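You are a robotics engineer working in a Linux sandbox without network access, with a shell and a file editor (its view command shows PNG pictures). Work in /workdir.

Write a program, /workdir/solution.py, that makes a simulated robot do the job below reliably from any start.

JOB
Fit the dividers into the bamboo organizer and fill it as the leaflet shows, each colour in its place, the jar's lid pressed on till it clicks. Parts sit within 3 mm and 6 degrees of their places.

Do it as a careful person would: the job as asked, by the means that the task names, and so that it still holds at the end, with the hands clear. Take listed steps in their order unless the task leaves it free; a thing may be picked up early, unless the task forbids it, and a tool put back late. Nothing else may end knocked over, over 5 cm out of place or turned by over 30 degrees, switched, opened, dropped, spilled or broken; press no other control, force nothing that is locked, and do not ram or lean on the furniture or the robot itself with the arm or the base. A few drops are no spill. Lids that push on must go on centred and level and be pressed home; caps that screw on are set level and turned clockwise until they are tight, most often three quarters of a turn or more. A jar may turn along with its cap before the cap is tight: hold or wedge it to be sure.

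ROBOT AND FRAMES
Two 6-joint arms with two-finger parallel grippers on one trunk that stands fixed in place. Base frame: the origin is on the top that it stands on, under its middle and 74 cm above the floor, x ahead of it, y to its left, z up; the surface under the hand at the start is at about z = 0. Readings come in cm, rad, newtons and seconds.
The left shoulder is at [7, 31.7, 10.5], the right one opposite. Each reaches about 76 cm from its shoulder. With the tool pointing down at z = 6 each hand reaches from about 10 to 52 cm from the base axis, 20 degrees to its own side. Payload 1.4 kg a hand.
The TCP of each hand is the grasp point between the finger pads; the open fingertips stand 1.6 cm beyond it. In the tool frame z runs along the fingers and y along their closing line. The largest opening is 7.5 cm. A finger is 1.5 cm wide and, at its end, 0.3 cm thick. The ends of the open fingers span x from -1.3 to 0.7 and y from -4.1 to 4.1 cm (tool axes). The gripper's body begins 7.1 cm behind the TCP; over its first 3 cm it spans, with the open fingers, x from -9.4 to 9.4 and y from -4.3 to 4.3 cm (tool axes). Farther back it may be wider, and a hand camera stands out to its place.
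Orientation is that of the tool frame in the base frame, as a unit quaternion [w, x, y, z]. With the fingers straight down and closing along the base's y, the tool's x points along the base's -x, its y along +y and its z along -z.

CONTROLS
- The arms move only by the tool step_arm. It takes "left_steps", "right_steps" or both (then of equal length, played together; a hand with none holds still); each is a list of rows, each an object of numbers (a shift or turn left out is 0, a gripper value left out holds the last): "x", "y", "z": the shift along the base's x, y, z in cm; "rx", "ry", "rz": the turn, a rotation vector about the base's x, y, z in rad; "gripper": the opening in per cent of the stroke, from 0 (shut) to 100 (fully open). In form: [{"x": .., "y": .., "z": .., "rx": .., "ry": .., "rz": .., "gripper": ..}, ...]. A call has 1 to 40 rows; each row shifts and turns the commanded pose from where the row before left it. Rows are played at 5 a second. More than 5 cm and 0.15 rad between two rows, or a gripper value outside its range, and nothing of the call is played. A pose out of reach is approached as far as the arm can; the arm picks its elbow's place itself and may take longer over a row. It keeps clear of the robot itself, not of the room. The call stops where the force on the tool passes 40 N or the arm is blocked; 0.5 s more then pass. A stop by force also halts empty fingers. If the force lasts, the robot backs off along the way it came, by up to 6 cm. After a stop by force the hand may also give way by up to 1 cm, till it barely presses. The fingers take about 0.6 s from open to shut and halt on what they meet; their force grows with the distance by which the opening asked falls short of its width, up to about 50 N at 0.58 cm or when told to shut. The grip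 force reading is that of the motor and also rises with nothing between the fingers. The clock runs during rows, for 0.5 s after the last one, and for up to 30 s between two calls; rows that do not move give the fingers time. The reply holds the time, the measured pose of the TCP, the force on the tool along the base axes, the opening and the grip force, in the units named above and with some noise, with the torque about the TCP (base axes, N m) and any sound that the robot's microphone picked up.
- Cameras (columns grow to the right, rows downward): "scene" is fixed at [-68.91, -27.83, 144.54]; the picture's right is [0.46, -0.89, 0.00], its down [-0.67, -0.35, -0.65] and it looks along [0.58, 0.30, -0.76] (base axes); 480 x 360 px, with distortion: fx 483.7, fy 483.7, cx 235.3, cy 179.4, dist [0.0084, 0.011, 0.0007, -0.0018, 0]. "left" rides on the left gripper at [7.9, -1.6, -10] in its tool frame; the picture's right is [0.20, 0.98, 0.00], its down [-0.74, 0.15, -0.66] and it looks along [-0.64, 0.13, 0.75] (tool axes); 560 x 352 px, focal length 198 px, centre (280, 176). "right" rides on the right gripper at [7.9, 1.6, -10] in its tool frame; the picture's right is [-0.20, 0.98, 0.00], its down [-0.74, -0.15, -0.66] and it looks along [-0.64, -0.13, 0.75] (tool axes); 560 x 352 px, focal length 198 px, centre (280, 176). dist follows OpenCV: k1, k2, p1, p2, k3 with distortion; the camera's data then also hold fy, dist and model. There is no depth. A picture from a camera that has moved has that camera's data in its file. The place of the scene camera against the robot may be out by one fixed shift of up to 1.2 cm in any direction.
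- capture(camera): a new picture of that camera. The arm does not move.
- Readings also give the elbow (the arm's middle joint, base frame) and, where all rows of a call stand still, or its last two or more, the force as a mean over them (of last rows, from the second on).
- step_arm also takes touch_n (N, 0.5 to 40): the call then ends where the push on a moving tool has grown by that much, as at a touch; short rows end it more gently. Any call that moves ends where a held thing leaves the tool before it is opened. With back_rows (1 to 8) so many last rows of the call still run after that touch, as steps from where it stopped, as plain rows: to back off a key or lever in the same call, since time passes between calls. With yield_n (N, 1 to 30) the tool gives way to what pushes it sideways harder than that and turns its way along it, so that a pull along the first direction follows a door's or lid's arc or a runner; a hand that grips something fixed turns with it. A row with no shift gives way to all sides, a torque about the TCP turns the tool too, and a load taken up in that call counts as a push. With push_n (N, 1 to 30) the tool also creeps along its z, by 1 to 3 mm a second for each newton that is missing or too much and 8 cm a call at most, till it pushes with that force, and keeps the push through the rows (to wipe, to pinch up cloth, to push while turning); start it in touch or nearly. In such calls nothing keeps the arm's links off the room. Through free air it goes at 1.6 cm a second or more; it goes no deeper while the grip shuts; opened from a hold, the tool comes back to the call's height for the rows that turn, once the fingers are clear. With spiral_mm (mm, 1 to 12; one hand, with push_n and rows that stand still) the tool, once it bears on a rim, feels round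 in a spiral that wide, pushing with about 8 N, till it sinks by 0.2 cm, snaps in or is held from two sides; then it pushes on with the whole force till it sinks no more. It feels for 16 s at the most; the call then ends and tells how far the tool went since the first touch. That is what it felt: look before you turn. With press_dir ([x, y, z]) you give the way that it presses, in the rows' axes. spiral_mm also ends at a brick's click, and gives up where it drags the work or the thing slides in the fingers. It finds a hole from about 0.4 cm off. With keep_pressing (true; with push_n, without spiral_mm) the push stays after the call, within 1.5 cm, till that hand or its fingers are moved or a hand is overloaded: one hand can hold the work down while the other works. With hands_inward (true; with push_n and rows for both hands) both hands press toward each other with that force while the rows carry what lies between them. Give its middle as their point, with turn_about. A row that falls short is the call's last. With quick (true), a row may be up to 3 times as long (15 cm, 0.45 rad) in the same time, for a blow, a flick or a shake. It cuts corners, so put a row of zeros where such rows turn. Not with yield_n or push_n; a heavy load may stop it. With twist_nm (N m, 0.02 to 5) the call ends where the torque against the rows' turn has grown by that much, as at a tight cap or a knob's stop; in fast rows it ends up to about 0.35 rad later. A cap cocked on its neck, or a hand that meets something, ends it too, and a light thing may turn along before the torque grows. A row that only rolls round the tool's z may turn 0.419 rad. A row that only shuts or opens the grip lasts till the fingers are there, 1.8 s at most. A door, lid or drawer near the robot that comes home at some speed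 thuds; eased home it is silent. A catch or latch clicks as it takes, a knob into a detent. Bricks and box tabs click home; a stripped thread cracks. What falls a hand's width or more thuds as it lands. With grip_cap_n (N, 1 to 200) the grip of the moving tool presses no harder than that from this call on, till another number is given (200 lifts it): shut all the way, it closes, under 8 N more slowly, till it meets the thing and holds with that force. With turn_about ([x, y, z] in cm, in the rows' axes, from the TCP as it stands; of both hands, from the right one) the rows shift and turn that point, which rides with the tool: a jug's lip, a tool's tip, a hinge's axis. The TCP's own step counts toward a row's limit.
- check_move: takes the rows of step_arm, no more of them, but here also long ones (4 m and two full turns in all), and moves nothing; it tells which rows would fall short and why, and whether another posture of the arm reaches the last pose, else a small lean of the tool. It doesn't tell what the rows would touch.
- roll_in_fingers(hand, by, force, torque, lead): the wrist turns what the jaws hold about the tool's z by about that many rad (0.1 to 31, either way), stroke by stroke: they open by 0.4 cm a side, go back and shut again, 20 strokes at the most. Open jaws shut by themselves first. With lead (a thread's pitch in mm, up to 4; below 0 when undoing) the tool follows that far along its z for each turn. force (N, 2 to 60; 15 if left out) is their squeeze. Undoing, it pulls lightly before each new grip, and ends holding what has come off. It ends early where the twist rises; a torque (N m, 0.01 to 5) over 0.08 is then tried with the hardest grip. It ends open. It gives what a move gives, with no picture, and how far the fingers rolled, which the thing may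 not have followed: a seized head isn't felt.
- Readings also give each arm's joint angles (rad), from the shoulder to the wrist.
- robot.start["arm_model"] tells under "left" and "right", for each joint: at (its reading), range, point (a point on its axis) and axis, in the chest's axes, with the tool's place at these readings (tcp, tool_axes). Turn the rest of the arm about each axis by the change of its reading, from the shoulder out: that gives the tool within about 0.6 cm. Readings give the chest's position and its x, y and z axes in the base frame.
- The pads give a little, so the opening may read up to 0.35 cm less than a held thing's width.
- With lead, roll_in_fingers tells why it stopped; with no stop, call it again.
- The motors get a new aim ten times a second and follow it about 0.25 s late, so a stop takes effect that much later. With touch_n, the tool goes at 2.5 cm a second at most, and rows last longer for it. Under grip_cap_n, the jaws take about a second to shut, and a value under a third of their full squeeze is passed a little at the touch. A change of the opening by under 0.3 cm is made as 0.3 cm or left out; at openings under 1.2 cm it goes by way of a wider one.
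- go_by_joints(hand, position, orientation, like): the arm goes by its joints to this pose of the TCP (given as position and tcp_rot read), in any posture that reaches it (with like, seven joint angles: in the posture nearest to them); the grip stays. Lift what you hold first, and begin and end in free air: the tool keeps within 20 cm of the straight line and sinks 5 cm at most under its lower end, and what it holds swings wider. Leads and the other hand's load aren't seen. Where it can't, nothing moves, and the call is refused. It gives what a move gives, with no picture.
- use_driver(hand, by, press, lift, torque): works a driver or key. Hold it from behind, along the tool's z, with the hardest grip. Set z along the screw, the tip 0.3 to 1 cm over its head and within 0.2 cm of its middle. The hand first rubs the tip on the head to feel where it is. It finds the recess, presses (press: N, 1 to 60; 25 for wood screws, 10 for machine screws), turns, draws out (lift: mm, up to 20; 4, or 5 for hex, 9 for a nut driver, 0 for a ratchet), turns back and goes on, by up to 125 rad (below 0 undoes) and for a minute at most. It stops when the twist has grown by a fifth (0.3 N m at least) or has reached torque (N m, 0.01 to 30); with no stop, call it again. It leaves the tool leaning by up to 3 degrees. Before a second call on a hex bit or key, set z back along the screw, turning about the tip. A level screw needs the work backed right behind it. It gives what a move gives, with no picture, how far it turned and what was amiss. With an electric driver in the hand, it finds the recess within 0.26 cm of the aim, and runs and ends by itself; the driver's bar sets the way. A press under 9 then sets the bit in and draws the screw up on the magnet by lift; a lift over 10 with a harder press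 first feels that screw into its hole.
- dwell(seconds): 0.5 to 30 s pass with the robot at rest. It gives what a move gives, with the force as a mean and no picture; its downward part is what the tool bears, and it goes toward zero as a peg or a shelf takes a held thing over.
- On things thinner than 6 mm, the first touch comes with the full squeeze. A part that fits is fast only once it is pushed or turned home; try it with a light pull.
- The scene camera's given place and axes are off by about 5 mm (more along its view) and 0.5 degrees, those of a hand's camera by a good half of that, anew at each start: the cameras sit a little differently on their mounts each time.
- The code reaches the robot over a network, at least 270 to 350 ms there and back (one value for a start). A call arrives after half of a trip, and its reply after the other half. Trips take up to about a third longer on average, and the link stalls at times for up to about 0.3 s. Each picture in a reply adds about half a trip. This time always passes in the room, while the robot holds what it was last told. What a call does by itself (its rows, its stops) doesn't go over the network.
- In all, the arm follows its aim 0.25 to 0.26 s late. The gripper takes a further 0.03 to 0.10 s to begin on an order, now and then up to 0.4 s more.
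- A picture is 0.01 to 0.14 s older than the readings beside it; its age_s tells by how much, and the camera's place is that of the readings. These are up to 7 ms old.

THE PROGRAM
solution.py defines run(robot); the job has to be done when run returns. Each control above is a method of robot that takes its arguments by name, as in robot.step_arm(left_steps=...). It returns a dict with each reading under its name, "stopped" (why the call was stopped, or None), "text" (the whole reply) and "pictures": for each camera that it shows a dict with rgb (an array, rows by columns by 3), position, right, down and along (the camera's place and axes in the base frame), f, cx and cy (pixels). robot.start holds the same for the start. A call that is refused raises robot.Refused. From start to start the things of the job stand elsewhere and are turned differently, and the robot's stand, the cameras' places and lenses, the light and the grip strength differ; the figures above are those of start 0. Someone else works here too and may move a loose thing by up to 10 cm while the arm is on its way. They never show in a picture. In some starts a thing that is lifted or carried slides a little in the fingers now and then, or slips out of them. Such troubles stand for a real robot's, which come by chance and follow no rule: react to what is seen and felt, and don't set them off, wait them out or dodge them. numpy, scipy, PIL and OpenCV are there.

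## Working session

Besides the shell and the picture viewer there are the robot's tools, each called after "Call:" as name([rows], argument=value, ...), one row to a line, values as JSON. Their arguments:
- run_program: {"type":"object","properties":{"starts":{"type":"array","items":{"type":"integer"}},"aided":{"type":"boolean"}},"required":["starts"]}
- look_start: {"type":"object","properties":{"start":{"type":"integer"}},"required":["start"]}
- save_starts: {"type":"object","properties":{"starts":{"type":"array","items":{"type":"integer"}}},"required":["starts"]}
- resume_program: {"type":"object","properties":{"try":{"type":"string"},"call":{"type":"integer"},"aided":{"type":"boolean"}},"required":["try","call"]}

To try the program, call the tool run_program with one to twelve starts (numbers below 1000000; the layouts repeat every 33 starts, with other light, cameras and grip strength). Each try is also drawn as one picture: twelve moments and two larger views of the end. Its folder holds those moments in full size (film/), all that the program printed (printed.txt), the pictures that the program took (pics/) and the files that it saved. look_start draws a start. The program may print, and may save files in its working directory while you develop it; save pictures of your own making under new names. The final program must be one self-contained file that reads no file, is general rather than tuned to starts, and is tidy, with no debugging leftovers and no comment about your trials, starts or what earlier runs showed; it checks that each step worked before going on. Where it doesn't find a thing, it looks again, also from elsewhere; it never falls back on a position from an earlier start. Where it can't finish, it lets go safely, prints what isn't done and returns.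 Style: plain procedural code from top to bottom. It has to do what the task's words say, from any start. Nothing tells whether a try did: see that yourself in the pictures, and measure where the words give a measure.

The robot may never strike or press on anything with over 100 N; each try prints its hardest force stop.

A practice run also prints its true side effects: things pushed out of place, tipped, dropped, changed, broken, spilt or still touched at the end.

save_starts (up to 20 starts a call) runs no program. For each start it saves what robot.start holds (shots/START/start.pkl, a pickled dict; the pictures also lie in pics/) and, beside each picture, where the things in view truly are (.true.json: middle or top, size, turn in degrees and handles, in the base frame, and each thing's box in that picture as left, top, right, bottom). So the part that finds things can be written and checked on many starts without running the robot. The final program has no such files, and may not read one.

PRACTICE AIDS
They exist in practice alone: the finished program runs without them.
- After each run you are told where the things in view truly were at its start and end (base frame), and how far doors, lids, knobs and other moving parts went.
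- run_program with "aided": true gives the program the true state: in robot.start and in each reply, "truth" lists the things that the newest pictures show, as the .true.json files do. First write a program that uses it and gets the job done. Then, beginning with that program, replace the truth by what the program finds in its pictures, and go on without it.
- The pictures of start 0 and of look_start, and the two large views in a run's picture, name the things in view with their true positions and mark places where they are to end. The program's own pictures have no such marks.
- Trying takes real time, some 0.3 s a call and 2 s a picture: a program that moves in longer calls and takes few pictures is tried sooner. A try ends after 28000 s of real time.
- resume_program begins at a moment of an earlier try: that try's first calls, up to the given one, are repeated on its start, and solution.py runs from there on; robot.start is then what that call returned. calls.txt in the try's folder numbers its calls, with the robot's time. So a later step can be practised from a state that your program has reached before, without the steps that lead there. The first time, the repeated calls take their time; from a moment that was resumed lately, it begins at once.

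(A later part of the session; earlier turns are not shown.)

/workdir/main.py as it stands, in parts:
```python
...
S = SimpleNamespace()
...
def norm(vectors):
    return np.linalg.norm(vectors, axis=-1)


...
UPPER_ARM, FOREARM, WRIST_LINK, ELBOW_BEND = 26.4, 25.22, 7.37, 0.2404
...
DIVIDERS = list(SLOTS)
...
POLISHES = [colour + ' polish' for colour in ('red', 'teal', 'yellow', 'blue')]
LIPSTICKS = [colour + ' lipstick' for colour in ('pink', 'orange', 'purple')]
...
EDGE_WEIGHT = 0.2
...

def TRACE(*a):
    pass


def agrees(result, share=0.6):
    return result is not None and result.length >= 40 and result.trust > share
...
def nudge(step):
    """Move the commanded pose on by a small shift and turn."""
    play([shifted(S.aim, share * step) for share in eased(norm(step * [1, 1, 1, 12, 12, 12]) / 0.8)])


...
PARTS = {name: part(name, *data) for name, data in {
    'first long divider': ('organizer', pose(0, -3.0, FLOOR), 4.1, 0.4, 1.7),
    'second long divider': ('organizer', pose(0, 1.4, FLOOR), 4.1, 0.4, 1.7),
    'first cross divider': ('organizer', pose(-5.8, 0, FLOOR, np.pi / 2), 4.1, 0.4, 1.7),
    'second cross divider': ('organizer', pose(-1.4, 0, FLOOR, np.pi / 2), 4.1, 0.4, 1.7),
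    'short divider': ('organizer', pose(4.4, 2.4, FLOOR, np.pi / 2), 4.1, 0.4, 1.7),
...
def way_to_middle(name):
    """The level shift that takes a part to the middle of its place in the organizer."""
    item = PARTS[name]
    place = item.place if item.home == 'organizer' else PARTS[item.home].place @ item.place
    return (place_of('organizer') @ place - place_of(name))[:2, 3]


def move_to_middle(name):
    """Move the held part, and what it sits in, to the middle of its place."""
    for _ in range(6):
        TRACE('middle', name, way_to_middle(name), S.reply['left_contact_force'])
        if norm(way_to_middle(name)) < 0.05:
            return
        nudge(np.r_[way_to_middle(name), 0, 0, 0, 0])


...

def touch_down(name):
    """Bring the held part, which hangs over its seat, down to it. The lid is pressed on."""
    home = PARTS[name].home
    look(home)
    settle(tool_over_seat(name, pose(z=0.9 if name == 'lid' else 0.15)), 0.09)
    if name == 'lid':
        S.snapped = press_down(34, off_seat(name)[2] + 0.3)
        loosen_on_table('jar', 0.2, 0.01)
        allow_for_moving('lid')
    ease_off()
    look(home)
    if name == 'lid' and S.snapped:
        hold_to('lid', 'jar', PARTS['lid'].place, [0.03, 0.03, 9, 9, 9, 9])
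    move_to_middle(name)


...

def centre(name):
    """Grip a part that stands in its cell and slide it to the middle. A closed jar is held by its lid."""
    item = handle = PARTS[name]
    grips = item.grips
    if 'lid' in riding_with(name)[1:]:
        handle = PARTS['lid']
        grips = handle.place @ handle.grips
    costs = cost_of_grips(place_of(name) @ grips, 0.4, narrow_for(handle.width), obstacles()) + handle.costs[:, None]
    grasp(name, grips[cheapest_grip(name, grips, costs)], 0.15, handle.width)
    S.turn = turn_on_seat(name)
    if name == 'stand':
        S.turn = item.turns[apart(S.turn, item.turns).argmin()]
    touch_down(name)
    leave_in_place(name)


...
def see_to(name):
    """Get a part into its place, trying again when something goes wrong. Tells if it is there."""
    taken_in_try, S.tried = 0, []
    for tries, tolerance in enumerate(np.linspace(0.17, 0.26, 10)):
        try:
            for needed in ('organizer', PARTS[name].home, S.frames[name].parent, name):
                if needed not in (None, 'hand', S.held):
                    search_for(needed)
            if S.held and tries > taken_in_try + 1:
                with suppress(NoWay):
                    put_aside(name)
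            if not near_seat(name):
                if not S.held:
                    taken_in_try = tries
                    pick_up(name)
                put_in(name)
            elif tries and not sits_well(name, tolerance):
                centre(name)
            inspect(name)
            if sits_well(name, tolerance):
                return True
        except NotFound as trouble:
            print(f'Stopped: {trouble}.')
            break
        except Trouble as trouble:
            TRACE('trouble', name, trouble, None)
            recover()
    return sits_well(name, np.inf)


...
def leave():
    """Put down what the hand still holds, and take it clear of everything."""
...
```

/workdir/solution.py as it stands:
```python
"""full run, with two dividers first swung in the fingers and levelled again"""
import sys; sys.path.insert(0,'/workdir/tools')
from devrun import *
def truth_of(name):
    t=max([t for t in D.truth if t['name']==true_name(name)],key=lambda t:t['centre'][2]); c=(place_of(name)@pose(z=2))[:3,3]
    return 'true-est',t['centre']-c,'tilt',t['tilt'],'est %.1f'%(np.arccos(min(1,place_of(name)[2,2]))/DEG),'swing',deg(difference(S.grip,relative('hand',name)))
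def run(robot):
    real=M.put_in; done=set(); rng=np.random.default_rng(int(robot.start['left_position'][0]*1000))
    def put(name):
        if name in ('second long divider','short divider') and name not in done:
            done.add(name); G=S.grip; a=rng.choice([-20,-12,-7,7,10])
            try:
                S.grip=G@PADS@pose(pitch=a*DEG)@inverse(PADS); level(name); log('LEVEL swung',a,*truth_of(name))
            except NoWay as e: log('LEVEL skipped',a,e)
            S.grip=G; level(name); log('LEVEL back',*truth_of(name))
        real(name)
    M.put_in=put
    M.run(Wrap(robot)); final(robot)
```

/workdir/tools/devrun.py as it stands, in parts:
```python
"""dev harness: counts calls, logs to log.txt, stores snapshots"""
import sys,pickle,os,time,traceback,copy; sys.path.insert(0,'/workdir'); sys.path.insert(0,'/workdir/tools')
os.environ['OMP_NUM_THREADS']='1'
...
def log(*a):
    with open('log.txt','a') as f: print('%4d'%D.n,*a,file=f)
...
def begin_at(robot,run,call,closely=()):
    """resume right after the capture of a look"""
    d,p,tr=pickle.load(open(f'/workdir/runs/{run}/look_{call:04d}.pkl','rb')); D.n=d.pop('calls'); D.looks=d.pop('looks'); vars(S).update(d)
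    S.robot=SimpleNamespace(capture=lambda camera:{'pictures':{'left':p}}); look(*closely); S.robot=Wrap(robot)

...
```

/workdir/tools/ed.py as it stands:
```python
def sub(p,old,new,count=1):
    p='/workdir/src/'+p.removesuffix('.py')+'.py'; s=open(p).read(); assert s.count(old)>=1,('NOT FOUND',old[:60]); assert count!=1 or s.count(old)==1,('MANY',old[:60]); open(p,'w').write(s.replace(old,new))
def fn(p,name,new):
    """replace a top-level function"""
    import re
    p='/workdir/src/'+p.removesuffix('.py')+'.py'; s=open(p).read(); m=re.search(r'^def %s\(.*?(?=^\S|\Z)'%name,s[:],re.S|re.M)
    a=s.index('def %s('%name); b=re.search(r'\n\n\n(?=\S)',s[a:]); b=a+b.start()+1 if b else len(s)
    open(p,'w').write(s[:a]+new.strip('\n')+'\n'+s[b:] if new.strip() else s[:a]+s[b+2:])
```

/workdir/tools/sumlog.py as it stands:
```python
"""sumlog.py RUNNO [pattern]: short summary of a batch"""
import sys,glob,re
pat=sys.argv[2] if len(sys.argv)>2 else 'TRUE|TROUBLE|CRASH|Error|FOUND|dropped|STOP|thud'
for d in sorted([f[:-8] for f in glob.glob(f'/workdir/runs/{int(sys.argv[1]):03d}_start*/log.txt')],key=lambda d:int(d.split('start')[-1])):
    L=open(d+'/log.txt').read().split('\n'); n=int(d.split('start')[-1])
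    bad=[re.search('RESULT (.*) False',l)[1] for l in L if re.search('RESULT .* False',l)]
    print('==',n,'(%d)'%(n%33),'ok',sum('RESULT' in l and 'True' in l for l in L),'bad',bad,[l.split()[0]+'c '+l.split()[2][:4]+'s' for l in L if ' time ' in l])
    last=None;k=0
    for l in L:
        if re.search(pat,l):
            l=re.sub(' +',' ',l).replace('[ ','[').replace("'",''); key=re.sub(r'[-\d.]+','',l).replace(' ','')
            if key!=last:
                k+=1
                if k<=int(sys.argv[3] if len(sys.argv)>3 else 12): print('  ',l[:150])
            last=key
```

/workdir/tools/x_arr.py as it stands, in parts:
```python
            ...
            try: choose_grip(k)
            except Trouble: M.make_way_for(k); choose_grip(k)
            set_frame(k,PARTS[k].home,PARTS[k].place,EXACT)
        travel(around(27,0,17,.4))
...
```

```bash
cd /workdir; cat src/a_math.py src/c_filter.py src/y_survey.py; cat build.py
```

```text
"""Fit the dividers into the bamboo organizer and fill it as the leaflet shows.

The left arm does the work. Its hand camera measures the things, the held part and the
arm's own error by fitting shape models to the pictures, and one Kalman filter keeps all
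of these estimates. Lengths are in cm, angles in rad, and poses are 4 x 4 matrices.
"""
import re
from contextlib import suppress
from types import SimpleNamespace

import cv2
import numpy as np
from scipy.sparse import csr_matrix
from scipy.sparse.csgraph import dijkstra
from scipy.spatial import ConvexHull
from scipy.spatial.transform import Rotation

DEG = np.pi / 180
S = SimpleNamespace()


class Trouble(Exception):
    """A step did not work."""


class NoWay(Trouble):
    """The arm cannot get to a pose."""


class NoGrip(Trouble):
    """No grip suits a part."""


class NotFound(Trouble):
    """A thing is nowhere to be seen."""


# ---------------------------------------------------------------- poses

def pose(x=0.0, y=0.0, z=0.0, yaw=0.0, pitch=0.0, roll=0.0):
    """Pose from a place and turns about z, y and x. Arrays give a stack of poses."""
    x, y, z, yaw, pitch, roll = np.broadcast_arrays(x, y, z, yaw, pitch, roll)
    ca, sa, cb, sb, cc, sc = (f(a) for a in (yaw, pitch, roll) for f in (np.cos, np.sin))
    zero = np.zeros(x.shape)
    rows = [ca * cb, ca * sb * sc - sa * cc, ca * sb * cc + sa * sc, x,
            sa * cb, sa * sb * sc + ca * cc, sa * sb * cc - ca * sc, y,
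            -sb, cb * sc, cb * cc, z, zero, zero, zero, zero + 1]
    return np.stack(rows, -1).reshape(x.shape + (4, 4))


def tool_pose(x, y, z, heading, tilt):
    """Tool pointing down, its fingertips swung out along the heading by the tilt."""
    return pose(x, y, z, heading, np.pi - tilt)


def inverse(T):
    return np.linalg.inv(T)


def carry(T, points):
    """Points given in the frame T, expressed in the frame that T is given in."""
    return points @ np.swapaxes(T[..., :3, :3], -1, -2) + T[..., None, :3, 3]


def from_twist(twist):
    T = np.eye(4)
    T[:3, :3] = cv2.Rodrigues(np.array(twist[3:], float))[0]
    T[:3, 3] = twist[:3]
    return T


def to_twist(T):
    return np.r_[T[:3, 3], Rotation.from_matrix(T[:3, :3]).as_rotvec()]


def adjoint(T):
    """Matrix that takes a twist from the frame T to the frame that T is given in."""
    R = T[:3, :3]
    return np.block([[R, np.cross(T[:3, 3], R.T).T], [np.zeros((3, 3)), R]])


def difference(start, goal):
    """Shift and turn, both along the base axes, that lead from one pose to another."""
    turn = Rotation.from_matrix(goal[:3, :3] @ start[:3, :3].T).as_rotvec()
    return np.r_[goal[:3, 3] - start[:3, 3], turn]


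def shifted(T, step):
    """The pose after a shift and a turn along the base axes."""
    moved = from_twist(step) @ T
    moved[:3, 3] = T[:3, 3] + step[:3]
    return moved


def raised(T, height):
    return pose(z=height) @ T


def apart(start, goals):
    """How far a pose is from others, a turn counting as the way of a point 12 cm out."""
    return norm(goals[..., :3, 3] - start[:3, 3]) + 8.5 * norm(norm(goals[..., :3, :3] - start[:3, :3]))


def yaw_of(T):
    return np.arctan2(T[..., 1, 0], T[..., 0, 0])


def wrap(angle):
    return (angle + np.pi) % (2 * np.pi) - np.pi


def norm(vectors):
    return np.linalg.norm(vectors, axis=-1)


def unit(vectors):
    return vectors / (norm(vectors)[..., None] + 1e-12)


def combinations(*choices):
    """Every combination of the choices, as one flat array for each of them."""
    return [grid.ravel() for grid in np.meshgrid(*choices, indexing='ij')]


# ---------------------------------------------------------------- the left arm

ARM_BASE = np.array([6.0, 30.0])
SHOULDER_OUT, SHOULDER_UP = 2.0, 10.5
UPPER_ARM, FOREARM, WRIST_LINK, ELBOW_BEND = 26.4, 25.22, 7.37, 0.2404
WRIST_IN_TOOL = np.array([-4.4, 0.0, -16.66, 1.0])
JOINT_RANGE = np.array([[-2.58, 3.01], [-1.53, 2.05], [0.42, 3.05],
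                        [-1.535, 1.535], [0.04, 3.1], [-2.059, 2.059]])


def links_of(joints):
    """Frames on the six joints and of the tool, for one or many sets of joint angles."""
    q = np.moveaxis(joints, -1, 0)
    base = pose(*ARM_BASE, SHOULDER_UP, -q[0])
    shoulder = base @ pose(SHOULDER_OUT, pitch=q[1])
    elbow = shoulder @ pose(z=UPPER_ARM, pitch=q[2] - ELBOW_BEND)
    bend = elbow @ pose(z=FOREARM, pitch=q[3] + ELBOW_BEND)
    wrist = bend @ pose(z=WRIST_LINK, roll=np.pi / 2 - q[4])
    roll = wrist @ pose(yaw=-q[5])
    return base, shoulder, elbow, bend, wrist, roll, roll @ pose(*-WRIST_IN_TOOL[:3])


def joints_for(tools):
    """Joint angles for tool poses. For a pose out of reach the elbow is straight."""
    wrist = tools @ WRIST_IN_TOOL
    out = wrist[..., :2] - ARM_BASE
    azimuth = np.arctan2(out[..., 1], out[..., 0])
    M = pose(yaw=-azimuth) @ tools
    pitch = np.arctan2(M[..., 0, 2], M[..., 2, 2]) % (2 * np.pi)
    r = norm(out) - SHOULDER_OUT - WRIST_LINK * np.sin(pitch)
    z = wrist[..., 2] - SHOULDER_UP - WRIST_LINK * np.cos(pitch)
    cosine = (r * r + z * z - UPPER_ARM ** 2 - FOREARM ** 2) / (2 * UPPER_ARM * FOREARM)
    fold = np.arccos(np.clip(cosine, -1, 1))
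    lift = np.arctan2(r, z) - np.arctan2(FOREARM * np.sin(fold), UPPER_ARM + FOREARM * np.cos(fold))
    joints = np.stack([-azimuth, lift, fold + ELBOW_BEND, pitch - lift - fold - ELBOW_BEND,
                       np.pi / 2 + np.arcsin(np.clip(M[..., 1, 2], -1, 1)),
                       -np.arctan2(M[..., 1, 0], M[..., 1, 1])], -1)
    return joints


def room_of(joints):
    """How far the joints stay inside their ranges. For the elbow, 1 cm of reach counts as 0.1."""
    room = np.minimum(joints - JOINT_RANGE[:, 0], JOINT_RANGE[:, 1] - joints)
    spare_reach = 6.45 * np.square((joints[..., 2] - ELBOW_BEND).clip(0)) - 0.21
    return np.minimum(room.min(-1), spare_reach / 10)


def joint_screws(joints):
    """The twist in the base frame that a turn of each joint gives the tool."""
    screws = [adjoint(link)[:, axis] for link, axis in zip(links_of(joints), (5, 4, 4, 4, 3, 5))]
    return np.array(screws).T * [-1, 1, 1, 1, -1, -1]


# ---------------------------------------------------------------- estimates

EXACT = np.zeros(6)
HAND_SPREAD = np.repeat([0.13, 0.3 * DEG], 3)
JOINT_ERROR_SPREAD = np.array([0.7, 0.9, 1.0, 4.0, 1.5, 2.0]) * DEG


def start_estimates(start):
    """Set up the joints' errors and a frame for each part of the arm and each shape."""
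    names = ['base', 'hand', 'camera', *SHAPES]
    S.frames = {name: SimpleNamespace(parent=None, local=np.eye(4), at=slice(6 * k + 6, 6 * k + 12))
                for k, name in enumerate(names)}
    S.joint_error = np.zeros(6)
    S.covariance = np.diag(np.r_[JOINT_ERROR_SPREAD ** 2, np.zeros(6 * len(names))])
    S.known, S.lost, S.fallen, S.held = [], set(), set(), None
    S.tried, S.random, S.taken_from, S.snapped = [], np.random.default_rng(0), np.eye(4), False
    S.mount = inverse(read_pose(start)) @ camera_pose(start['pictures']['left'])
    set_frame('base', None, np.eye(4), [2.0] * 3 + [0.8 * DEG] * 3)
    set_frame('hand', 'arm', np.eye(4), HAND_SPREAD)
    set_frame('camera', 'hand', S.mount, [0.25] * 3 + [0.35 * DEG] * 3)
    for finger in FINGERS:
        set_frame(finger, 'hand', np.eye(4), EXACT)
    set_frame('arm base', None, pose(*ARM_BASE), EXACT)
    set_frame('right hand', None, pose(*start['right_position']), EXACT)
    for divider, y in SLOTS.items():
        set_frame(divider, 'rack', pose(0, y, SLOT_FLOOR), [0.1, 0.04, 0.01, 0.01, 0.001, 0.003])
    # In the middle of the work space the fingertips are read right to some millimetres.
    S.reading = tool_pose(40, 24, 8, 0, 0)
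    note_reading(S.reading)
    hold_to('hand', None, S.reading, [0.6] * 3 + [1.0] * 3)
    note_reply(start)
    S.aim = S.reading


def read_pose(reply):
    T = pose(*reply['left_position'])
    T[:3, :3] = Rotation.from_quat(np.roll(reply['left_tcp_rot'], -1)).as_matrix()
    return T


def camera_pose(picture):
    T = pose(*picture['position'])
    axes = np.array([picture['right'], picture['down'], picture['along']]).T
    T[:3, :3] = Rotation.from_matrix(axes).as_matrix()
    return T


def note_reply(reply):
    S.reply = reply
    S.opening = reply['left_opening']
    for finger, side in zip(FINGERS, (-1, 1)):
        S.frames[finger].local = pose(y=side * S.opening / 2)
    note_reading(read_pose(reply))


def note_reading(reading):
    """Take in a new pose reading. The farther the hand went, the less its error is known."""
    kept = np.exp(-apart(S.reading, reading) / 30)
    hand = S.frames['hand']
    hand.local = from_twist(kept * to_twist(hand.local))
    S.covariance[hand.at] *= kept
    S.covariance[:, hand.at] *= kept
    loosen('hand', np.sqrt(1 - kept ** 2) * HAND_SPREAD)
    S.reading, S.joints = reading, joints_for(reading)
    work_out_arm()


def work_out_arm():
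    S.arm = links_of(S.joints + S.joint_error)[-1]
    S.screws = joint_screws(S.joints + S.joint_error)


def place_of(name):
    """The estimated pose of a frame in the base frame."""
    if name is None:
        return np.eye(4)
    if name == 'arm':
        return S.frames['base'].local @ S.arm
    return place_of(S.frames[name].parent) @ S.frames[name].local


def relative(name, other):
    return inverse(place_of(other)) @ place_of(name)


def sensitivity(name, other=None):
    """How the pose of a frame against another, in its own axes, depends on the state."""
    rows = np.zeros((6, len(S.covariance)))
    for link, sign in ((name, 1), (other, -1)):
        while link is not None:
            if link == 'arm':
                rows[:, :6] += sign * adjoint(place_of('base')) @ S.screws
                link = 'base'
            rows[:, S.frames[link].at] += sign * adjoint(place_of(link))
            link = S.frames[link].parent
    return adjoint(inverse(place_of(name))) @ rows


def uncertainty(name, other=None):
    rows = sensitivity(name, other)
    return rows @ S.covariance @ rows.T


def set_frame(name, parent, local, spread):
    """Start a frame anew at this pose, independent of all that was known of it."""
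    frame = S.frames[name]
    frame.parent, frame.local = parent, np.array(local)
    S.covariance[frame.at] = 0
    S.covariance[:, frame.at] = 0
    loosen(name, spread)


def loosen(name, spread, axes=np.eye(4)):
    """Allow for a frame having moved by this much, along axes that are given in it."""
    at, change = S.frames[name].at, adjoint(axes) * spread
    S.covariance[at, at] += change @ change.T


def loosen_on_table(name, shift, turn):
    """Allow for a thing having slid and turned on its support."""
    upright = inverse(place_of(name))
    upright[:3, 3] = 0
    loosen(name, [shift, shift, 0.005, 5e-4, 5e-4, turn], upright)


def attach(name, parent):
    """From now on the frame rides with this parent."""
    frame = S.frames[name]
    change = np.eye(len(S.covariance))
    change[frame.at] = sensitivity(name, parent)
    frame.local, frame.parent = relative(name, parent), parent
    S.covariance = change @ S.covariance @ change.T


def update(name, other, information, twist):
    """Take in that a frame lies off by this twist against another."""
    rows = sensitivity(name, other)
    spread = S.covariance @ rows.T
    gain = spread @ np.linalg.solve(np.eye(6) + information @ rows @ spread, information)
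    S.covariance = S.covariance - gain @ spread.T
    S.covariance = (S.covariance + S.covariance.T) / 2
    change = gain @ twist
    S.joint_error = S.joint_error + change[:6]
    work_out_arm()
    for frame in S.frames.values():
        frame.local = frame.local @ from_twist(change[frame.at])


def hold_to(name, other, target, spread):
    """Take in that a frame lies at this pose against another, within the spread."""
    update(name, other, np.diag(1 / np.square(spread)), to_twist(inverse(relative(name, other)) @ target))


def riding_with(name):
    """A known thing and all that rides with it."""
    return [name] + [rider for other in S.known if S.frames[other].parent == name
                     for rider in riding_with(other)]


# ---------------------------------------------------------------- the survey

# Poses for looking round: radius and azimuth about the arm's base, height and tilt.
NEAR_LOOKS = [(27, 25, 17, 22), (27, -10, 17, 22), (23, -20, 15, 6), (27, -45, 17, 22), (23, -50, 15, 6),
              (22, -80, 15, 6), (16, -70, 14.5, 0), (16, -25, 14.5, 0), (23, 10, 15, 6)]
FAR_LOOKS = [(42, 12, 15, 30), (44, -14, 15, 34), (38, -35, 15, 22), (36, -58, 15, 22), (30, -78, 15, 15)]


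def go_and_look_from(radius, azimuth, height, tilt):
    travel(around(radius, azimuth * DEG, height, tilt * DEG))
    return take_picture()


def missing():
    return [name for name in LOOSE_THINGS if name not in S.known or name in S.lost]


def survey():
    """Look over the table and find everything on it."""
    pictures = [go_and_look_from(*place) for place in NEAR_LOOKS]
    S.table_colour = colour_of_table(pictures)
    views = [make_view(pictures[k]) for k in (2, 8, 1, 0, 3, 4, 5, 7, 6)]
    for view in views[:3]:
        fit_fingers(view)
    for view in views[:5]:
        observe(view, sought=['organizer'])
    for place in FAR_LOOKS:
        if 'organizer' not in S.known:
            views.insert(0, make_view(go_and_look_from(*place)))
            observe(views[0], sought=['organizer'])
    if 'organizer' not in S.known:
        raise NotFound('the organizer was not found')
    find_leaflet(views[:-2])
    turn_organizer_right(views[:4])
    for view in views:
        observe(view)
    note_reply(S.reply)
    radius, azimuth, _ = polar(place_of('organizer'))
    closer = [look_at(about_base(radius, azimuth + aside, 0)[:3, 3] + [0, 0, 3], azimuth + aside, tilt=28 * DEG)
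              for aside in (8 * DEG, -8 * DEG)]
    turn_organizer_right(closer)
    if 'leaflet' in S.known:
        radius, azimuth, _ = polar(place_of('leaflet'))
        closer.append(look_at(about_base(min(radius - 6, 50), azimuth, 0)[:3, 3], azimuth, tilt=28 * DEG))
    find_leaflet(closer + views[:-2])
    for view in closer:
        observe(view)
    for place in FAR_LOOKS:
        if missing():
            observe(make_view(go_and_look_from(*place)))
    S.table = known_table()
import glob,sys
src=''.join(open(f).read() for f in sorted(glob.glob('/workdir/src/*.py')))
open('/workdir/main.py','w').write(src)
```

```bash
cd /workdir; cat src/d_vision.py
```

```text
# ---------------------------------------------------------------- pictures


EDGE_WEIGHT = 0.2
GRIPPER_BODY = np.array([(x, y, z) for x, z in ((1.4, -6.2), (3, -10)) for y in (-5.2, 5.2)])


def project(view, points):
    """Pixels of points given in the camera's frame."""
    return view.focal * points[..., :2] / np.maximum(points[..., 2:], 0.5) + view.centre


def rays_through(view, pixels):
    rays = np.concatenate([(pixels - view.centre) / view.focal, np.ones_like(pixels[..., :1])], -1)
    return rays @ place_of('camera')[:3, :3].T


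def sample(image, pixels):
    """The image at these pixels, interpolated. Outside of it the values are 0."""
    flat = pixels.reshape(-1, pixels.shape[-2], 2).astype(np.float32)
    return cv2.remap(image, flat, None, cv2.INTER_LINEAR).reshape(pixels.shape[:-1] + image.shape[2:])


def colour_features(rgb):
    """Redness, blueness and brightness against the colour of the table."""
    light = np.log((rgb + 6) / (S.table_colour + 6))
    red, green, blue = np.moveaxis(light, -1, 0)
    return np.stack([red - green, blue - green, light.max(-1)], -1).astype(np.float32)


def colour_likelihoods(features):
    """For each colour, how well each pixel agrees with it."""
    likely = []
    for mean, spread in np.float32(list(COLOURS.values())):
        distance = np.square((features - mean) / spread) @ np.ones(3, np.float32)
        likely.append(1 / (spread.prod() * np.square(np.square(1 + distance / 6))))
    return np.array(likely)


def make_view(picture):
    rgb = picture['rgb'].astype(np.float32)
    features = colour_features(cv2.GaussianBlur(rgb, (0, 0), 0.6))
    view = SimpleNamespace(rgb=rgb, features=features, likely=colour_likelihoods(features), shares={},
                           focal=picture['f'],
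                           centre=np.array([picture['cx'], picture['cy']]) - 0.5,
                           reading=camera_pose(picture) @ inverse(S.mount))
    tone = np.sqrt(cv2.GaussianBlur(rgb, (0, 0), 0.7) / S.table_colour.astype(np.float32))
    view.slopes = [cv2.Scharr(tone, -1, *order) / 32 for order in ((1, 0), (0, 1))]
    return view


def clear_of_hand(view, fingers):
    """The part of the picture that neither the gripper's body nor these fingers hide."""
    clear = np.zeros(view.rgb.shape[:2], np.float32)
    clear[2:-2, 2:-2] = 1
    outlines = [carry(relative('hand', 'camera'), GRIPPER_BODY)]
    for finger in fingers:
        outlines += np.split(carry(relative(finger, 'camera'), SHAPES[finger].corners), 2)
    for outline in outlines:
        hull = cv2.convexHull(project(view, outline).round().astype(np.int32))
        cv2.fillConvexPoly(clear, hull, 0)
        cv2.polylines(clear, [hull], True, 0, 5)
    return clear


def cast(rays, names):
    """What the camera's rays meet first: its depth, its colour and its face's normal."""
    origin = place_of('camera')[:3, 3]
    depth = np.where(rays[:, 2] < -0.01, -origin[2] / np.minimum(rays[:, 2], -0.01), 1e4) + 0.01
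    colour = np.zeros(len(rays), int)
    normal = np.tile([0.0, 0.0, 1.0], (len(rays), 1))
    for name in names:
        model, T = SHAPES[name], place_of(name)
        start, along = (origin - T[:3, 3]) @ T[:3, :3], rays @ T[:3, :3] + 1e-12
        ends = (model.middle + np.array([[-1], [1]]) * model.half - start)[:, None] / along
        near = np.flatnonzero(ends.min(0).max(-1) <= ends.max(0).min(-1))
        if not len(near):
            continue
        slope = np.einsum('nk,pfk->npf', along[near], model.planes[..., :3], optimize=True) + 1e-14
        reach = -(model.planes[..., :3] @ start + model.planes[..., 3]) / slope
        entries = np.where(slope < 0, reach, -np.inf)
        entry = entries.max(-1)
        entry[(entry > np.where(slope > 0, reach, np.inf).min(-1)) | (entry < 0)] = np.inf
        part = entry.argmin(1)
        first = np.flatnonzero(entry.min(1) < depth[near])
        hit, part = near[first], part[first]
        depth[hit], colour[hit] = entry[first, part], model.colours[part]
        normal[hit] = model.planes[part, entries[first, part].argmax(-1), :3] @ T[:3, :3].T
    return depth, colour, normal


def visible_edges(view, names, spacing=3.0):
    """Points on the edges of these things that should show, in the first thing's frame.

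    Each comes with its pixel, the picture's normal that points out of the thing, the
    colours on its two sides and the way its pixel moves with the first thing's twist.
    """
    to_camera = relative(names[0], 'camera')
    points, tangents = [], []
    for name in names:
        edges, eye = SHAPES[name].edges, relative('camera', name)[:3, 3]
        facing = (edges[:, 2:] * (eye - edges[:, :1])).sum(-1) > 0
        sharp = (edges[:, 2] * edges[:, 3]).sum(-1) < 0.85
        edges = edges[(facing[:, 0] != facing[:, 1]) | (facing[:, 0] & sharp)]
        span, sight = edges[:, 1] - edges[:, 0], edges[:, :2].mean(1) - eye
        length = view.focal * norm(np.cross(span, unit(sight))) / np.maximum(norm(sight), 6)
        ends = np.cumsum(length / spacing)
        marks = np.arange(0.5, ends[-1]) if len(ends) else np.zeros(0)
        k = np.searchsorted(ends, marks)
        share = 1 - (ends[k] - marks) * spacing / length[k]
        T = relative(name, names[0])
        points.append(carry(T, edges[k, 0] + share[:, None] * span[k]))
        tangents.append(unit(span[k]) @ T[:3, :3].T)
    points, tangents = np.vstack(points), np.vstack(tangents)
    seen = carry(to_camera, points)
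    pixels = project(view, seen)
    keep = (seen[:, 2] > 2) & (sample(view.clear, np.vstack([pixels, [0, 0]]))[:-1] > 0.99)
    points, tangents, seen, pixels = points[keep], tangents[keep], seen[keep], pixels[keep]

    along = unit(project(view, seen + 0.01 * tangents @ to_camera[:3, :3].T) - pixels)
    normals = along[:, ::-1] * [1, -1]
    sides = np.vstack([pixels - 0.02 * normals, pixels + 0.02 * normals])
    depth, colour, face = (np.array(np.split(found, 2))
                           for found in cast(rays_through(view, sides), {*S.known, *names}))
    miss = np.abs(depth - seen[:, 2])
    flip = np.where(miss.max(0) < 0.08, colour[1] > colour[0], miss[1] < miss[0])
    normals[flip] *= -1
    colour[:, flip] = colour[::-1, flip]
    crease = ((face[0] * face[1]).sum(-1) < 0.85) | (miss.max(0) > 0.3)
    shows = (miss.min(0) < 0.08) & (depth.min(0) > seen[:, 2] - 0.08) & (
        (colour[0] != colour[1]) | crease & (colour[0] != BLACK))

    slope = np.zeros((len(points), 2, 3))
    slope[:, 0, 0] = slope[:, 1, 1] = 1
    slope[:, :, 2] = -seen[:, :2] / seen[:, 2:]
    slope = view.focal / seen[:, 2, None, None] * slope @ to_camera[:3, :3]
    motion = np.concatenate([slope, np.cross(points[:, None], slope)], -1)
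    return SimpleNamespace(points=points[shows], pixels=pixels[shows], normals=normals[shows],
                           inner=colour[0, shows], outer=colour[1, shows], motion=motion[shows])


def edges_after(view, names, twist):
    """The visible edges if these things were moved together by the first one's twist."""
    move = place_of(names[0]) @ from_twist(twist) @ inverse(place_of(names[0]))
    before = {name: S.frames[name].local for name in names if S.frames[name].parent not in names}
    for name, local in before.items():
        S.frames[name].local = local @ inverse(place_of(name)) @ move @ place_of(name)
    edges = visible_edges(view, names)
    for name, local in before.items():
        S.frames[name].local = local
    return edges


def colour_share(view, inner, outer):
    """How likely each pixel is to show one colour rather than the other or the background."""
    if (inner, outer) not in view.shares:
        rivals = {outer, BLACK} if inner == WHITE else {outer, TABLE, WHITE, BLACK} - {inner}
        total = view.likely[inner] + sum(view.likely[rival] for rival in rivals) + 0.3
        view.shares[inner, outer] = view.likely[inner] / total
    return view.shares[inner, outer]


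def colour_step(view, edges, pixels, reach):
    """How clearly each edge's own colour ends at these pixels, from -1 to 1."""
    step = np.zeros(pixels.shape[:-1], np.float32)
    for inner, outer in set(zip(edges.inner, edges.outer)):
        own = (edges.inner == inner) & (edges.outer == outer)
        share, offset = colour_share(view, inner, outer), reach * edges.normals[own]
        step[:, own] = sample(share, pixels[:, own] - offset) - sample(share, pixels[:, own] + offset)
    return step


def search_outline(view, edges, prior):
    """The twist, among those that the prior allows, that best fits the colours' outline."""
    outline = np.flatnonzero(edges.inner != edges.outer)
    outline = outline[::1 + len(outline) // 200]
    edges = SimpleNamespace(**{key: value[outline] for key, value in vars(edges).items()})
    metric = np.einsum('nik,nil->kl', edges.motion, edges.motion) / len(outline)
    random = np.random.default_rng(0)
    best = np.zeros((1, 6))
    for size in (40, 10, 6, 3):
        spread = np.linalg.cholesky(inverse(inverse(2 * prior) + metric / size ** 2))
        draws = np.vstack([best, np.resize(best, (600, 6)) + random.normal(size=(600, 6)) @ spread.T])
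        pixels = edges.pixels + np.einsum('nik,mk->mni', edges.motion, draws, optimize=True)
        clear = sample(view.clear, pixels)
        step = sum(colour_step(view, edges, pixels, reach) for reach in (2, 4, 7)) / 3
        score = (step * clear + 0.15 * (1 - clear)).mean(1)
        best = draws[np.argsort(0.004 * (draws @ inverse(prior) * draws).sum(1) - score)[:6]]
    return best[0]


def edge_peaks(view, edges, reach):
    """The clearest steps in the picture along each edge's normal: where, and how clear."""
    steps = np.arange(-reach - 0.5, reach + 0.6, 0.5)
    pixels = edges.pixels + steps[:, None, None] * edges.normals
    along = edges.normals[:, ::-1] * [1, -1]
    slope = sum(sample(view.slopes[k], pixels + side * along) * edges.normals[:, k, None]
                for k in (0, 1) for side in (-1, 0, 1)) / 3
    strength = norm(slope) * (sample(view.clear, pixels) > 0.99)
    fitting = np.where(edges.inner == edges.outer, 0.6,
                       0.3 + np.clip(colour_step(view, edges, pixels, 2), -0.25, 0.7))
    before, at, after = strength[:-2], strength[1:-1], strength[2:]
    clearness = fitting[1:-1] * at ** 2 / (at ** 2 + 0.025 ** 2) * ((at >= before) & (at > after))
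    offsets = steps[1:-1, None] + 0.25 * (after - before) / np.maximum(2 * at - before - after, 1e-9)
    order = np.argsort(-clearness, 0)[:4]
    return np.take_along_axis(offsets, order, 0), np.take_along_axis(clearness, order, 0)


def pull_to_peaks(rows, offsets, clearness, prior, twists, scales):
    """Let each twist settle on the peaks. Gives the best one with its normal equations."""
    for scale in scales:
        left = offsets - (twists @ rows.T)[:, None]
        near = clearness * np.exp(-0.5 * np.minimum(np.square(left / scale), 50))
        total = near.sum(1) + 0.08
        information = np.einsum('mn,nk,nl->mkl', EDGE_WEIGHT * near.sum(1) / total / scale ** 2,
                                rows, rows, optimize=True)
        pull = EDGE_WEIGHT * (near * offsets).sum(1) / total / scale ** 2 @ rows
        score = EDGE_WEIGHT * np.log(total).sum(1) - 0.5 * (twists @ inverse(prior) * twists).sum(1)
        twists = np.linalg.solve(information + inverse(prior), pull[..., None])[..., 0]
    k = score.argmax()
    return twists[k], information[k], pull[k], near[k].max(0), score[k] + 1.5 * EDGE_WEIGHT * len(rows)


def fit(view, names):
    """Fit these things, as one rigid body, to the picture. The estimates stay as they are.

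    Gives the twist of the first thing, its information matrix, how unlikely it was, the
    evidence for it, the shares of the outline and of the creases that were found, their
    sum and the outline's length in pixels. Gives None if too little shows.
    """
    prior = uncertainty(names[0], 'camera') + 1e-10 * np.eye(6)
    twist, random = np.zeros(6), np.random.default_rng(0)
    edges = visible_edges(view, names)
    if len(edges.points) < 10:
        return None
    doubt = np.sqrt(np.einsum('nik,kl,nil->n', edges.motion, prior, edges.motion).mean())
    if doubt > 4 and (edges.inner != edges.outer).sum() >= 8:
        twist = search_outline(view, edges, prior)
    for reach, starts in [(12, 60)] * int(doubt > 2) + [(6, 30), (2.5, 1)]:
        if twist.any():
            edges = edges_after(view, names, twist)
        if len(edges.points) < 10:
            return None
        offsets, clearness = edge_peaks(view, edges, reach)
        rows = np.einsum('ni,nik->nk', edges.normals, edges.motion)
        spread = inverse(inverse(2 * prior) + rows.T @ rows / len(rows) / (reach / 5) ** 2)
        twists = twist + random.normal(size=(starts, 6)) @ np.linalg.cholesky(spread).T
        twists[0] = twist
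        scales = np.geomspace(max(reach / 4, 1), 0.7, 7)
        twist, information, pull, found, score = pull_to_peaks(rows, offsets + rows @ twist, clearness,
                                                               prior, twists, scales)
    outline = edges.inner != edges.outer
    share, creases = ((found[kind] > 0.1).sum() / max(kind.sum(), 1) for kind in (outline, ~outline))
    # In dim light only part of the rack's thin dividers shows, so strong evidence counts extra there.
    trust = share + 0.12 * (names[0] == 'rack' and score > 25)
    return SimpleNamespace(twist=np.linalg.solve(information + 1e-4 * inverse(prior), pull),
                           information=information, length=3 * outline.sum(), score=score,
                           surprise=twist @ np.linalg.solve(prior, twist),
                           share=share, creases=creases, quality=share + creases, trust=trust)
```

```bash
cd /workdir; export OMP_NUM_THREADS=1 OPENBLAS_NUM_THREADS=1; python3 - <<'E'
import sys; sys.path.insert(0,'tools')
from ed import *
fn('i_put','move_to_middle','''
def move_to_middle(name, beyond):
    """Move the held part, and what it sits in, to the middle of its place and this far beyond."""
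    for _ in range(6):
        TRACE('middle', name, way_to_middle(name), S.reply['left_contact_force'])
        step = way_to_middle(name) + beyond
        if norm(step) < 0.05:
            return
        nudge(np.r_[step, 0, 0, 0, 0])
''')
sub('i_put','def touch_down(name):','def touch_down(name, beyond=0.0):')
sub('i_put','    move_to_middle(name)\n','    move_to_middle(name, beyond)\n')
sub('i_put','''def centre(name):
    """Grip a part that stands in its cell and slide it to the middle. A closed jar is held by its lid."""
    item = handle = PARTS[name]
    grips = item.grips
''','''def centre(name, extra):
    """Grip a part in its cell and slide it to the middle, and this share farther. A closed jar is held by its lid."""
    item = handle = PARTS[name]
    grips, beyond = item.grips, extra * way_to_middle(name)
''')
sub('i_put','''item.turns).argmin()]
    touch_down(name)''','''item.turns).argmin()]
    touch_down(name, beyond)''')
sub('z_run','''                centre(name)''','''                centre(name, 0.5 * (tries % 2 == 0))''')
sub('a_math','''    joints = np.stack([-azimuth, lift, fold + ELBOW_BEND, pitch - lift - fold - ELBOW_BEND,
                       np.pi / 2 + np.arcsin(np.clip(M[..., 1, 2], -1, 1)),
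                       -np.arctan2(M[..., 1, 0], M[..., 1, 1])], -1)
    return joints''','''    return np.stack([-azimuth, lift, fold + ELBOW_BEND, pitch - lift - fold - ELBOW_BEND,
                     np.pi / 2 + np.arcsin(np.clip(M[..., 1, 2], -1, 1)),
                     -np.arctan2(M[..., 1, 0], M[..., 1, 1])], -1)''')
sub('d_vision','''pictures


EDGE_WEIGHT''','''pictures

EDGE_WEIGHT''')
E
cat > build.py <<'E'
import glob,sys,re
src=''.join(open(f).read() for f in sorted(glob.glob('/workdir/src/*.py')))
open('/workdir/main.py','w').write(src)
final=src.replace('def TRACE(*a):\n    pass\n\n\n','')
final=re.sub(r'(?m)^ *TRACE\(.*\)\n','',final)
final=re.sub(r'except Trouble as trouble:\n( *recover\(\))',r'except Trouble:\n\1',final)
assert 'TRACE' not in final
compile(final,'final','exec')
open('/workdir/final.py','w').write(final)
E
python3 build.py; wc -l final.py; awk 'length>120{print FILENAME": "FNR": "length}' final.py
cat > tools/x_resume.py <<'E'
import sys; sys.path.insert(0,'/workdir/tools')
from devrun import *
RUN,CALL,FIRST='043_start84',643,'stand'
def run(robot):
    begin_at(robot,RUN,CALL,[FIRST]); S.held=None
    todo=[*DIVIDERS, *POLISHES, *['stand', *LIPSTICKS] * 2, 'jar', 'lid', 'jar']
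    try:
        for name in todo[todo.index(FIRST):]:
            ok=see_to(name); log('RESULT',name,ok)
            if not ok: break
        leave(); final(robot)
    except Exception: log('CRASH',traceback.format_exc()); print('CRASH')
E
cp tools/x_resume.py solution.py; sed -n '640,646p' runs/043_start84/calls.txt | cut -c1-150
```

```text
2563 final.py
final.py: 2160: 123
640 1003.0 s capture
641 1004.1 s check_move
642 1008.4 s step_arm
643 1008.7 s capture
644 1021.2 s step_arm
645 1021.6 s capture
646 1033.8 s step_arm
```

Call:
resume_program(try="043_start84", call=643, aided=true)

```text
start 84: the program ran to its end; ended at 1538 s after 357 calls; force stops 0; side effects: none; picture: runs/044_start84/film.png
truly, at the start (base frame, cm): bamboo organizer middle [40.3, 21.0, 2.3], turned -134.0 degrees; long divider middle [56.2, 48.0, 2.5], turned -121.0 degrees; long divider middle [53.3, 49.8, 2.5], turned -121.0 degrees; cross divider middle [50.4, 51.5, 2.5], turned -121.0 degrees; cross divider middle [47.6, 53.3, 2.5], turned -121.0 degrees; short divider middle [44.7, 55.1, 2.5], turned -121.0 degrees; red nail polish middle [20.8, 23.7, 4.0], turned -159.0 degrees; teal nail polish middle [16.8, 14.5, 4.0], turned -135.0 degrees; yellow nail polish middle [7.8, 17.0, 4.0], turned -148.0 degrees; blue nail polish middle [9.5, 2.4, 4.0], turned -150.0 degrees; lipstick stand middle [34.9, 0.7, 2.7], turned -133.0 degrees; pink lipstick middle [33.8, 7.6, 3.6], turned -109.0 degrees; orange lipstick middle [22.5, 11.9, 3.6], turned -159.0 degrees; purple lipstick middle [22.7, 17.8, 3.6], turned -129.0 degrees; cotton swab jar middle [12.8, -4.4, 3.5], turned -159.0 degrees; jar lid middle [22.5, -5.9, 0.7], turned -141.0 degrees
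truly, at the end (base frame, cm): bamboo organizer middle [38.8, 22.1, 2.3], turned 160.0 degrees; long divider middle [38.3, 20.8, 2.5], turned 160.0 degrees; long divider middle [39.8, 24.9, 2.5], turned 161.0 degrees; cross divider middle [40.1, 21.6, 2.5], turned -110.0 degrees; cross divider middle [44.3, 20.2, 2.5], turned -110.0 degrees; short divider middle [33.9, 21.3, 2.5], turned -110.0 degrees; red nail polish middle [48.1, 24.3, 4.5], turned -149.0 degrees; teal nail polish middle [43.9, 25.8, 4.5], turned -131.0 degrees; yellow nail polish middle [46.6, 20.2, 4.5], turned -123.0 degrees; blue nail polish middle [42.4, 21.6, 4.5], turned -37.0 degrees; lipstick stand middle [36.3, 28.4, 3.2], turned 160.0 degrees; pink lipstick middle [39.5, 27.4, 6.9], turned -76.0 degrees; orange lipstick middle [36.3, 28.4, 6.9], turned -151.0 degrees; purple lipstick middle [33.0, 29.6, 6.9], turned -143.0 degrees; cotton swab jar middle [30.5, 20.5, 4.0], turned -130.0 degrees; jar lid middle [30.5, 20.5, 7.4], turned -129.0 degrees
```

```bash
cd /workdir; head -40 runs/044_start84/log.txt | cut -c1-200; python3 tools/sumlog.py 044 'TRUE|TROUBLE|CRASH|Error|FOUND|dropped|STOP|thud|caught|FINAL|replan' 40; cat tools/see.py | head -30; sed -n 2160p final.py
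```

```text
 643 FOUND stand [34.87  0.37 -0.01] -> [40.46 -7.38  0.  ]
 644 grip stand cost 7.0 [0.   0.33 5.92] tilt 20
 660 closed stand 4.56 28.1
 675 press 0.53 [ 0.2  0.  -0.5]
 676 press 0.42 [ 0.  -0.9  0.9]
 677 press 0.35 [0.3 0.5 3.6]
 680 TRUE moved lipstick stand [47.  39.2  3.4] -> [47.  39.1  2.7] tilt 0
 681 grip stand cost 3.0 [-0.2   0.    5.88] tilt 8
 694 closed stand 3.58 29.5
 707 over stand [ 0.   -0.    4.42  0.15  0.03  0.13] None
 708 lower stand [3.87 3.86 0.  ] [ 0.2 -0.5 -0.3]
 709 lower stand [3.32 3.33 0.  ] [-0.2  0.9 -1. ]
 710 lower stand [2.77 2.73 0.  ] [-0.6 -1.1 -0.9]
 711 lower stand [2.22 2.25 0.  ] [ 0.6  0.2 -0.4]
 712 lower stand [1.67 1.67 0.  ] [ 0.1  0.4 -1. ]
 713 lower stand [1.12 1.2  0.  ] [ 0.1  0.8 -0.1]
 714 lower stand [0.57 0.57 0.  ] [-0.1 -0.7 -0.6]
 717 middle stand [-0.04  0.03] [0.6, 0.5, 0.6]
 726 SITS stand [ 0.03  0.05 -0.   -0.01  0.03 -0.19] 
 726 RESULT stand True
 727 grip pink lipstick cost 0.4 [-0.   -0.29  6.03] tilt 16
 740 closed pink lipstick 1.88 30.0
 755 over pink lipstick [ 0.06 -0.02  2.92 -0.06 -0.    0.  ] None
 756 lower pink lipstick [2.37 2.53 0.  ] [ 0.5 -0.4 -0.1]
 757 lower pink lipstick [1.82 2.05 0.  ] [0.2 0.4 0.2]
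 758 lower pink lipstick [1.3  1.54 0.  ] [-0.3  0.1 -0.4]
 759 lower pink lipstick [0.79 0.97 0.  ] [ 0.1 -0.2  0.8]
 760 lower pink lipstick [0.4  0.53 0.  ] [0.4 0.5 0.1]
 763 middle pink lipstick [ 0.04 -0.02] [1.1, 1.1, 0.6]
 766 SITS pink lipstick [ 0.05 -0.07  0.    0.   -0.    0.  ] 
 766 RESULT pink lipstick True
 767 grip orange lipstick cost 0.5 [-0.29  0.    6.03] tilt 16
 780 closed orange lipstick 1.88 29.4
 791 over orange lipstick [ 0.03  0.04  2.85  0.04 -0.06 -0.  ] None
 792 lower orange lipstick [2.3  2.46 0.  ] [-0.2 -0.1  0.6]
 793 lower orange lipstick [1.75 1.85 0.  ] [0.3 0.3 0. ]
 794 lower orange lipstick [1.2  1.47 0.  ] [ 0.7  0.2 -0.4]
 795 lower orange lipstick [0.72 0.85 0.  ] [0.8 0.2 0.5]
 796 lower orange lipstick [0.4  0.42 0.  ] [ 0.8 -0.4  0. ]
 799 middle orange lipstick [ 0.06 -0.01] [1.5, -0.2, -0.8]
== 84 (18) ok 11 bad [] []
    643 FOUND stand [34.87 0.37 -0.01] -> [40.46 -7.38 0. ]
    680 TRUE moved lipstick stand [47. 39.2 3.4] -> [47. 39.1 2.7] tilt 0
    839 TRUE inhand purple lipstick [-0.19 0.29 -0.38] tilt 3 (3) op 1.88
    999 FINAL pur:0.25/0.0/0
"""see.py RUN call... [k=2] [crop=x0,y0,x1,y1] [raw=1] : replay looks and overlay"""
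from lab import *
import glob
def load(run,call):
    call=max(k for k in (int(f[-8:-4]) for f in glob.glob(f'/workdir/runs/{run}/look_*')) if k<=call)
    d,p,tr=pickle.load(open(f'/workdir/runs/{run}/look_{call:04d}.pkl','rb')); d.pop('calls'); d.pop('looks'); vars(S).update({'tries':0,'random':np.random.default_rng(0)}|d); return p,tr
def replay(run,call,closely=()):
    p,tr=load(run,call); S.robot=SimpleNamespace(capture=lambda camera:{'pictures':{'left':p}})
    mv=M.make_view; keep=[]
    M.make_view=lambda q:keep.append(mv(q)) or keep[0]
    try: seen=M.look(*closely)
    finally: M.make_view=mv
    return keep[0],tr
if __name__=='__main__':
    o=dict(a.split('=') for a in sys.argv[2:] if '=' in a); ims=[]
    for c in [int(a) for a in sys.argv[2:] if '=' not in a]:
        v,tr=replay(sys.argv[1],c,o['closely'].split(',') if 'closely' in o else ()); k=float(o.get('k',1)); k=int(k); crop=eval(o.get('crop','(0,0,560,280)'))
        print(c,'seen',sorted(v.seen),'lost',S.lost)
        if o.get('raw'): ims.append(cv2.resize(v.rgb[crop[1]:crop[3],crop[0]:crop[2],::-1].astype(np.uint8),None,fx=k,fy=k,interpolation=cv2.INTER_CUBIC))
        if o.get('raw')!='2': ims.append(overlay(v,k=k,crop=crop))
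        cv2.putText(ims[-1],str(c),(3,14),0,.5,(0,0,255),2)
    cv2.imwrite('/workdir/v/a.png',sheet(ims,int(o.get('n',3))))
    return list(pose(*np.array(places)[:, :3, 3].T, np.arctan2(axes[:, 1], axes[:, 0]), np.arccos(axes[:, 2].clip(-1, 1))))
```

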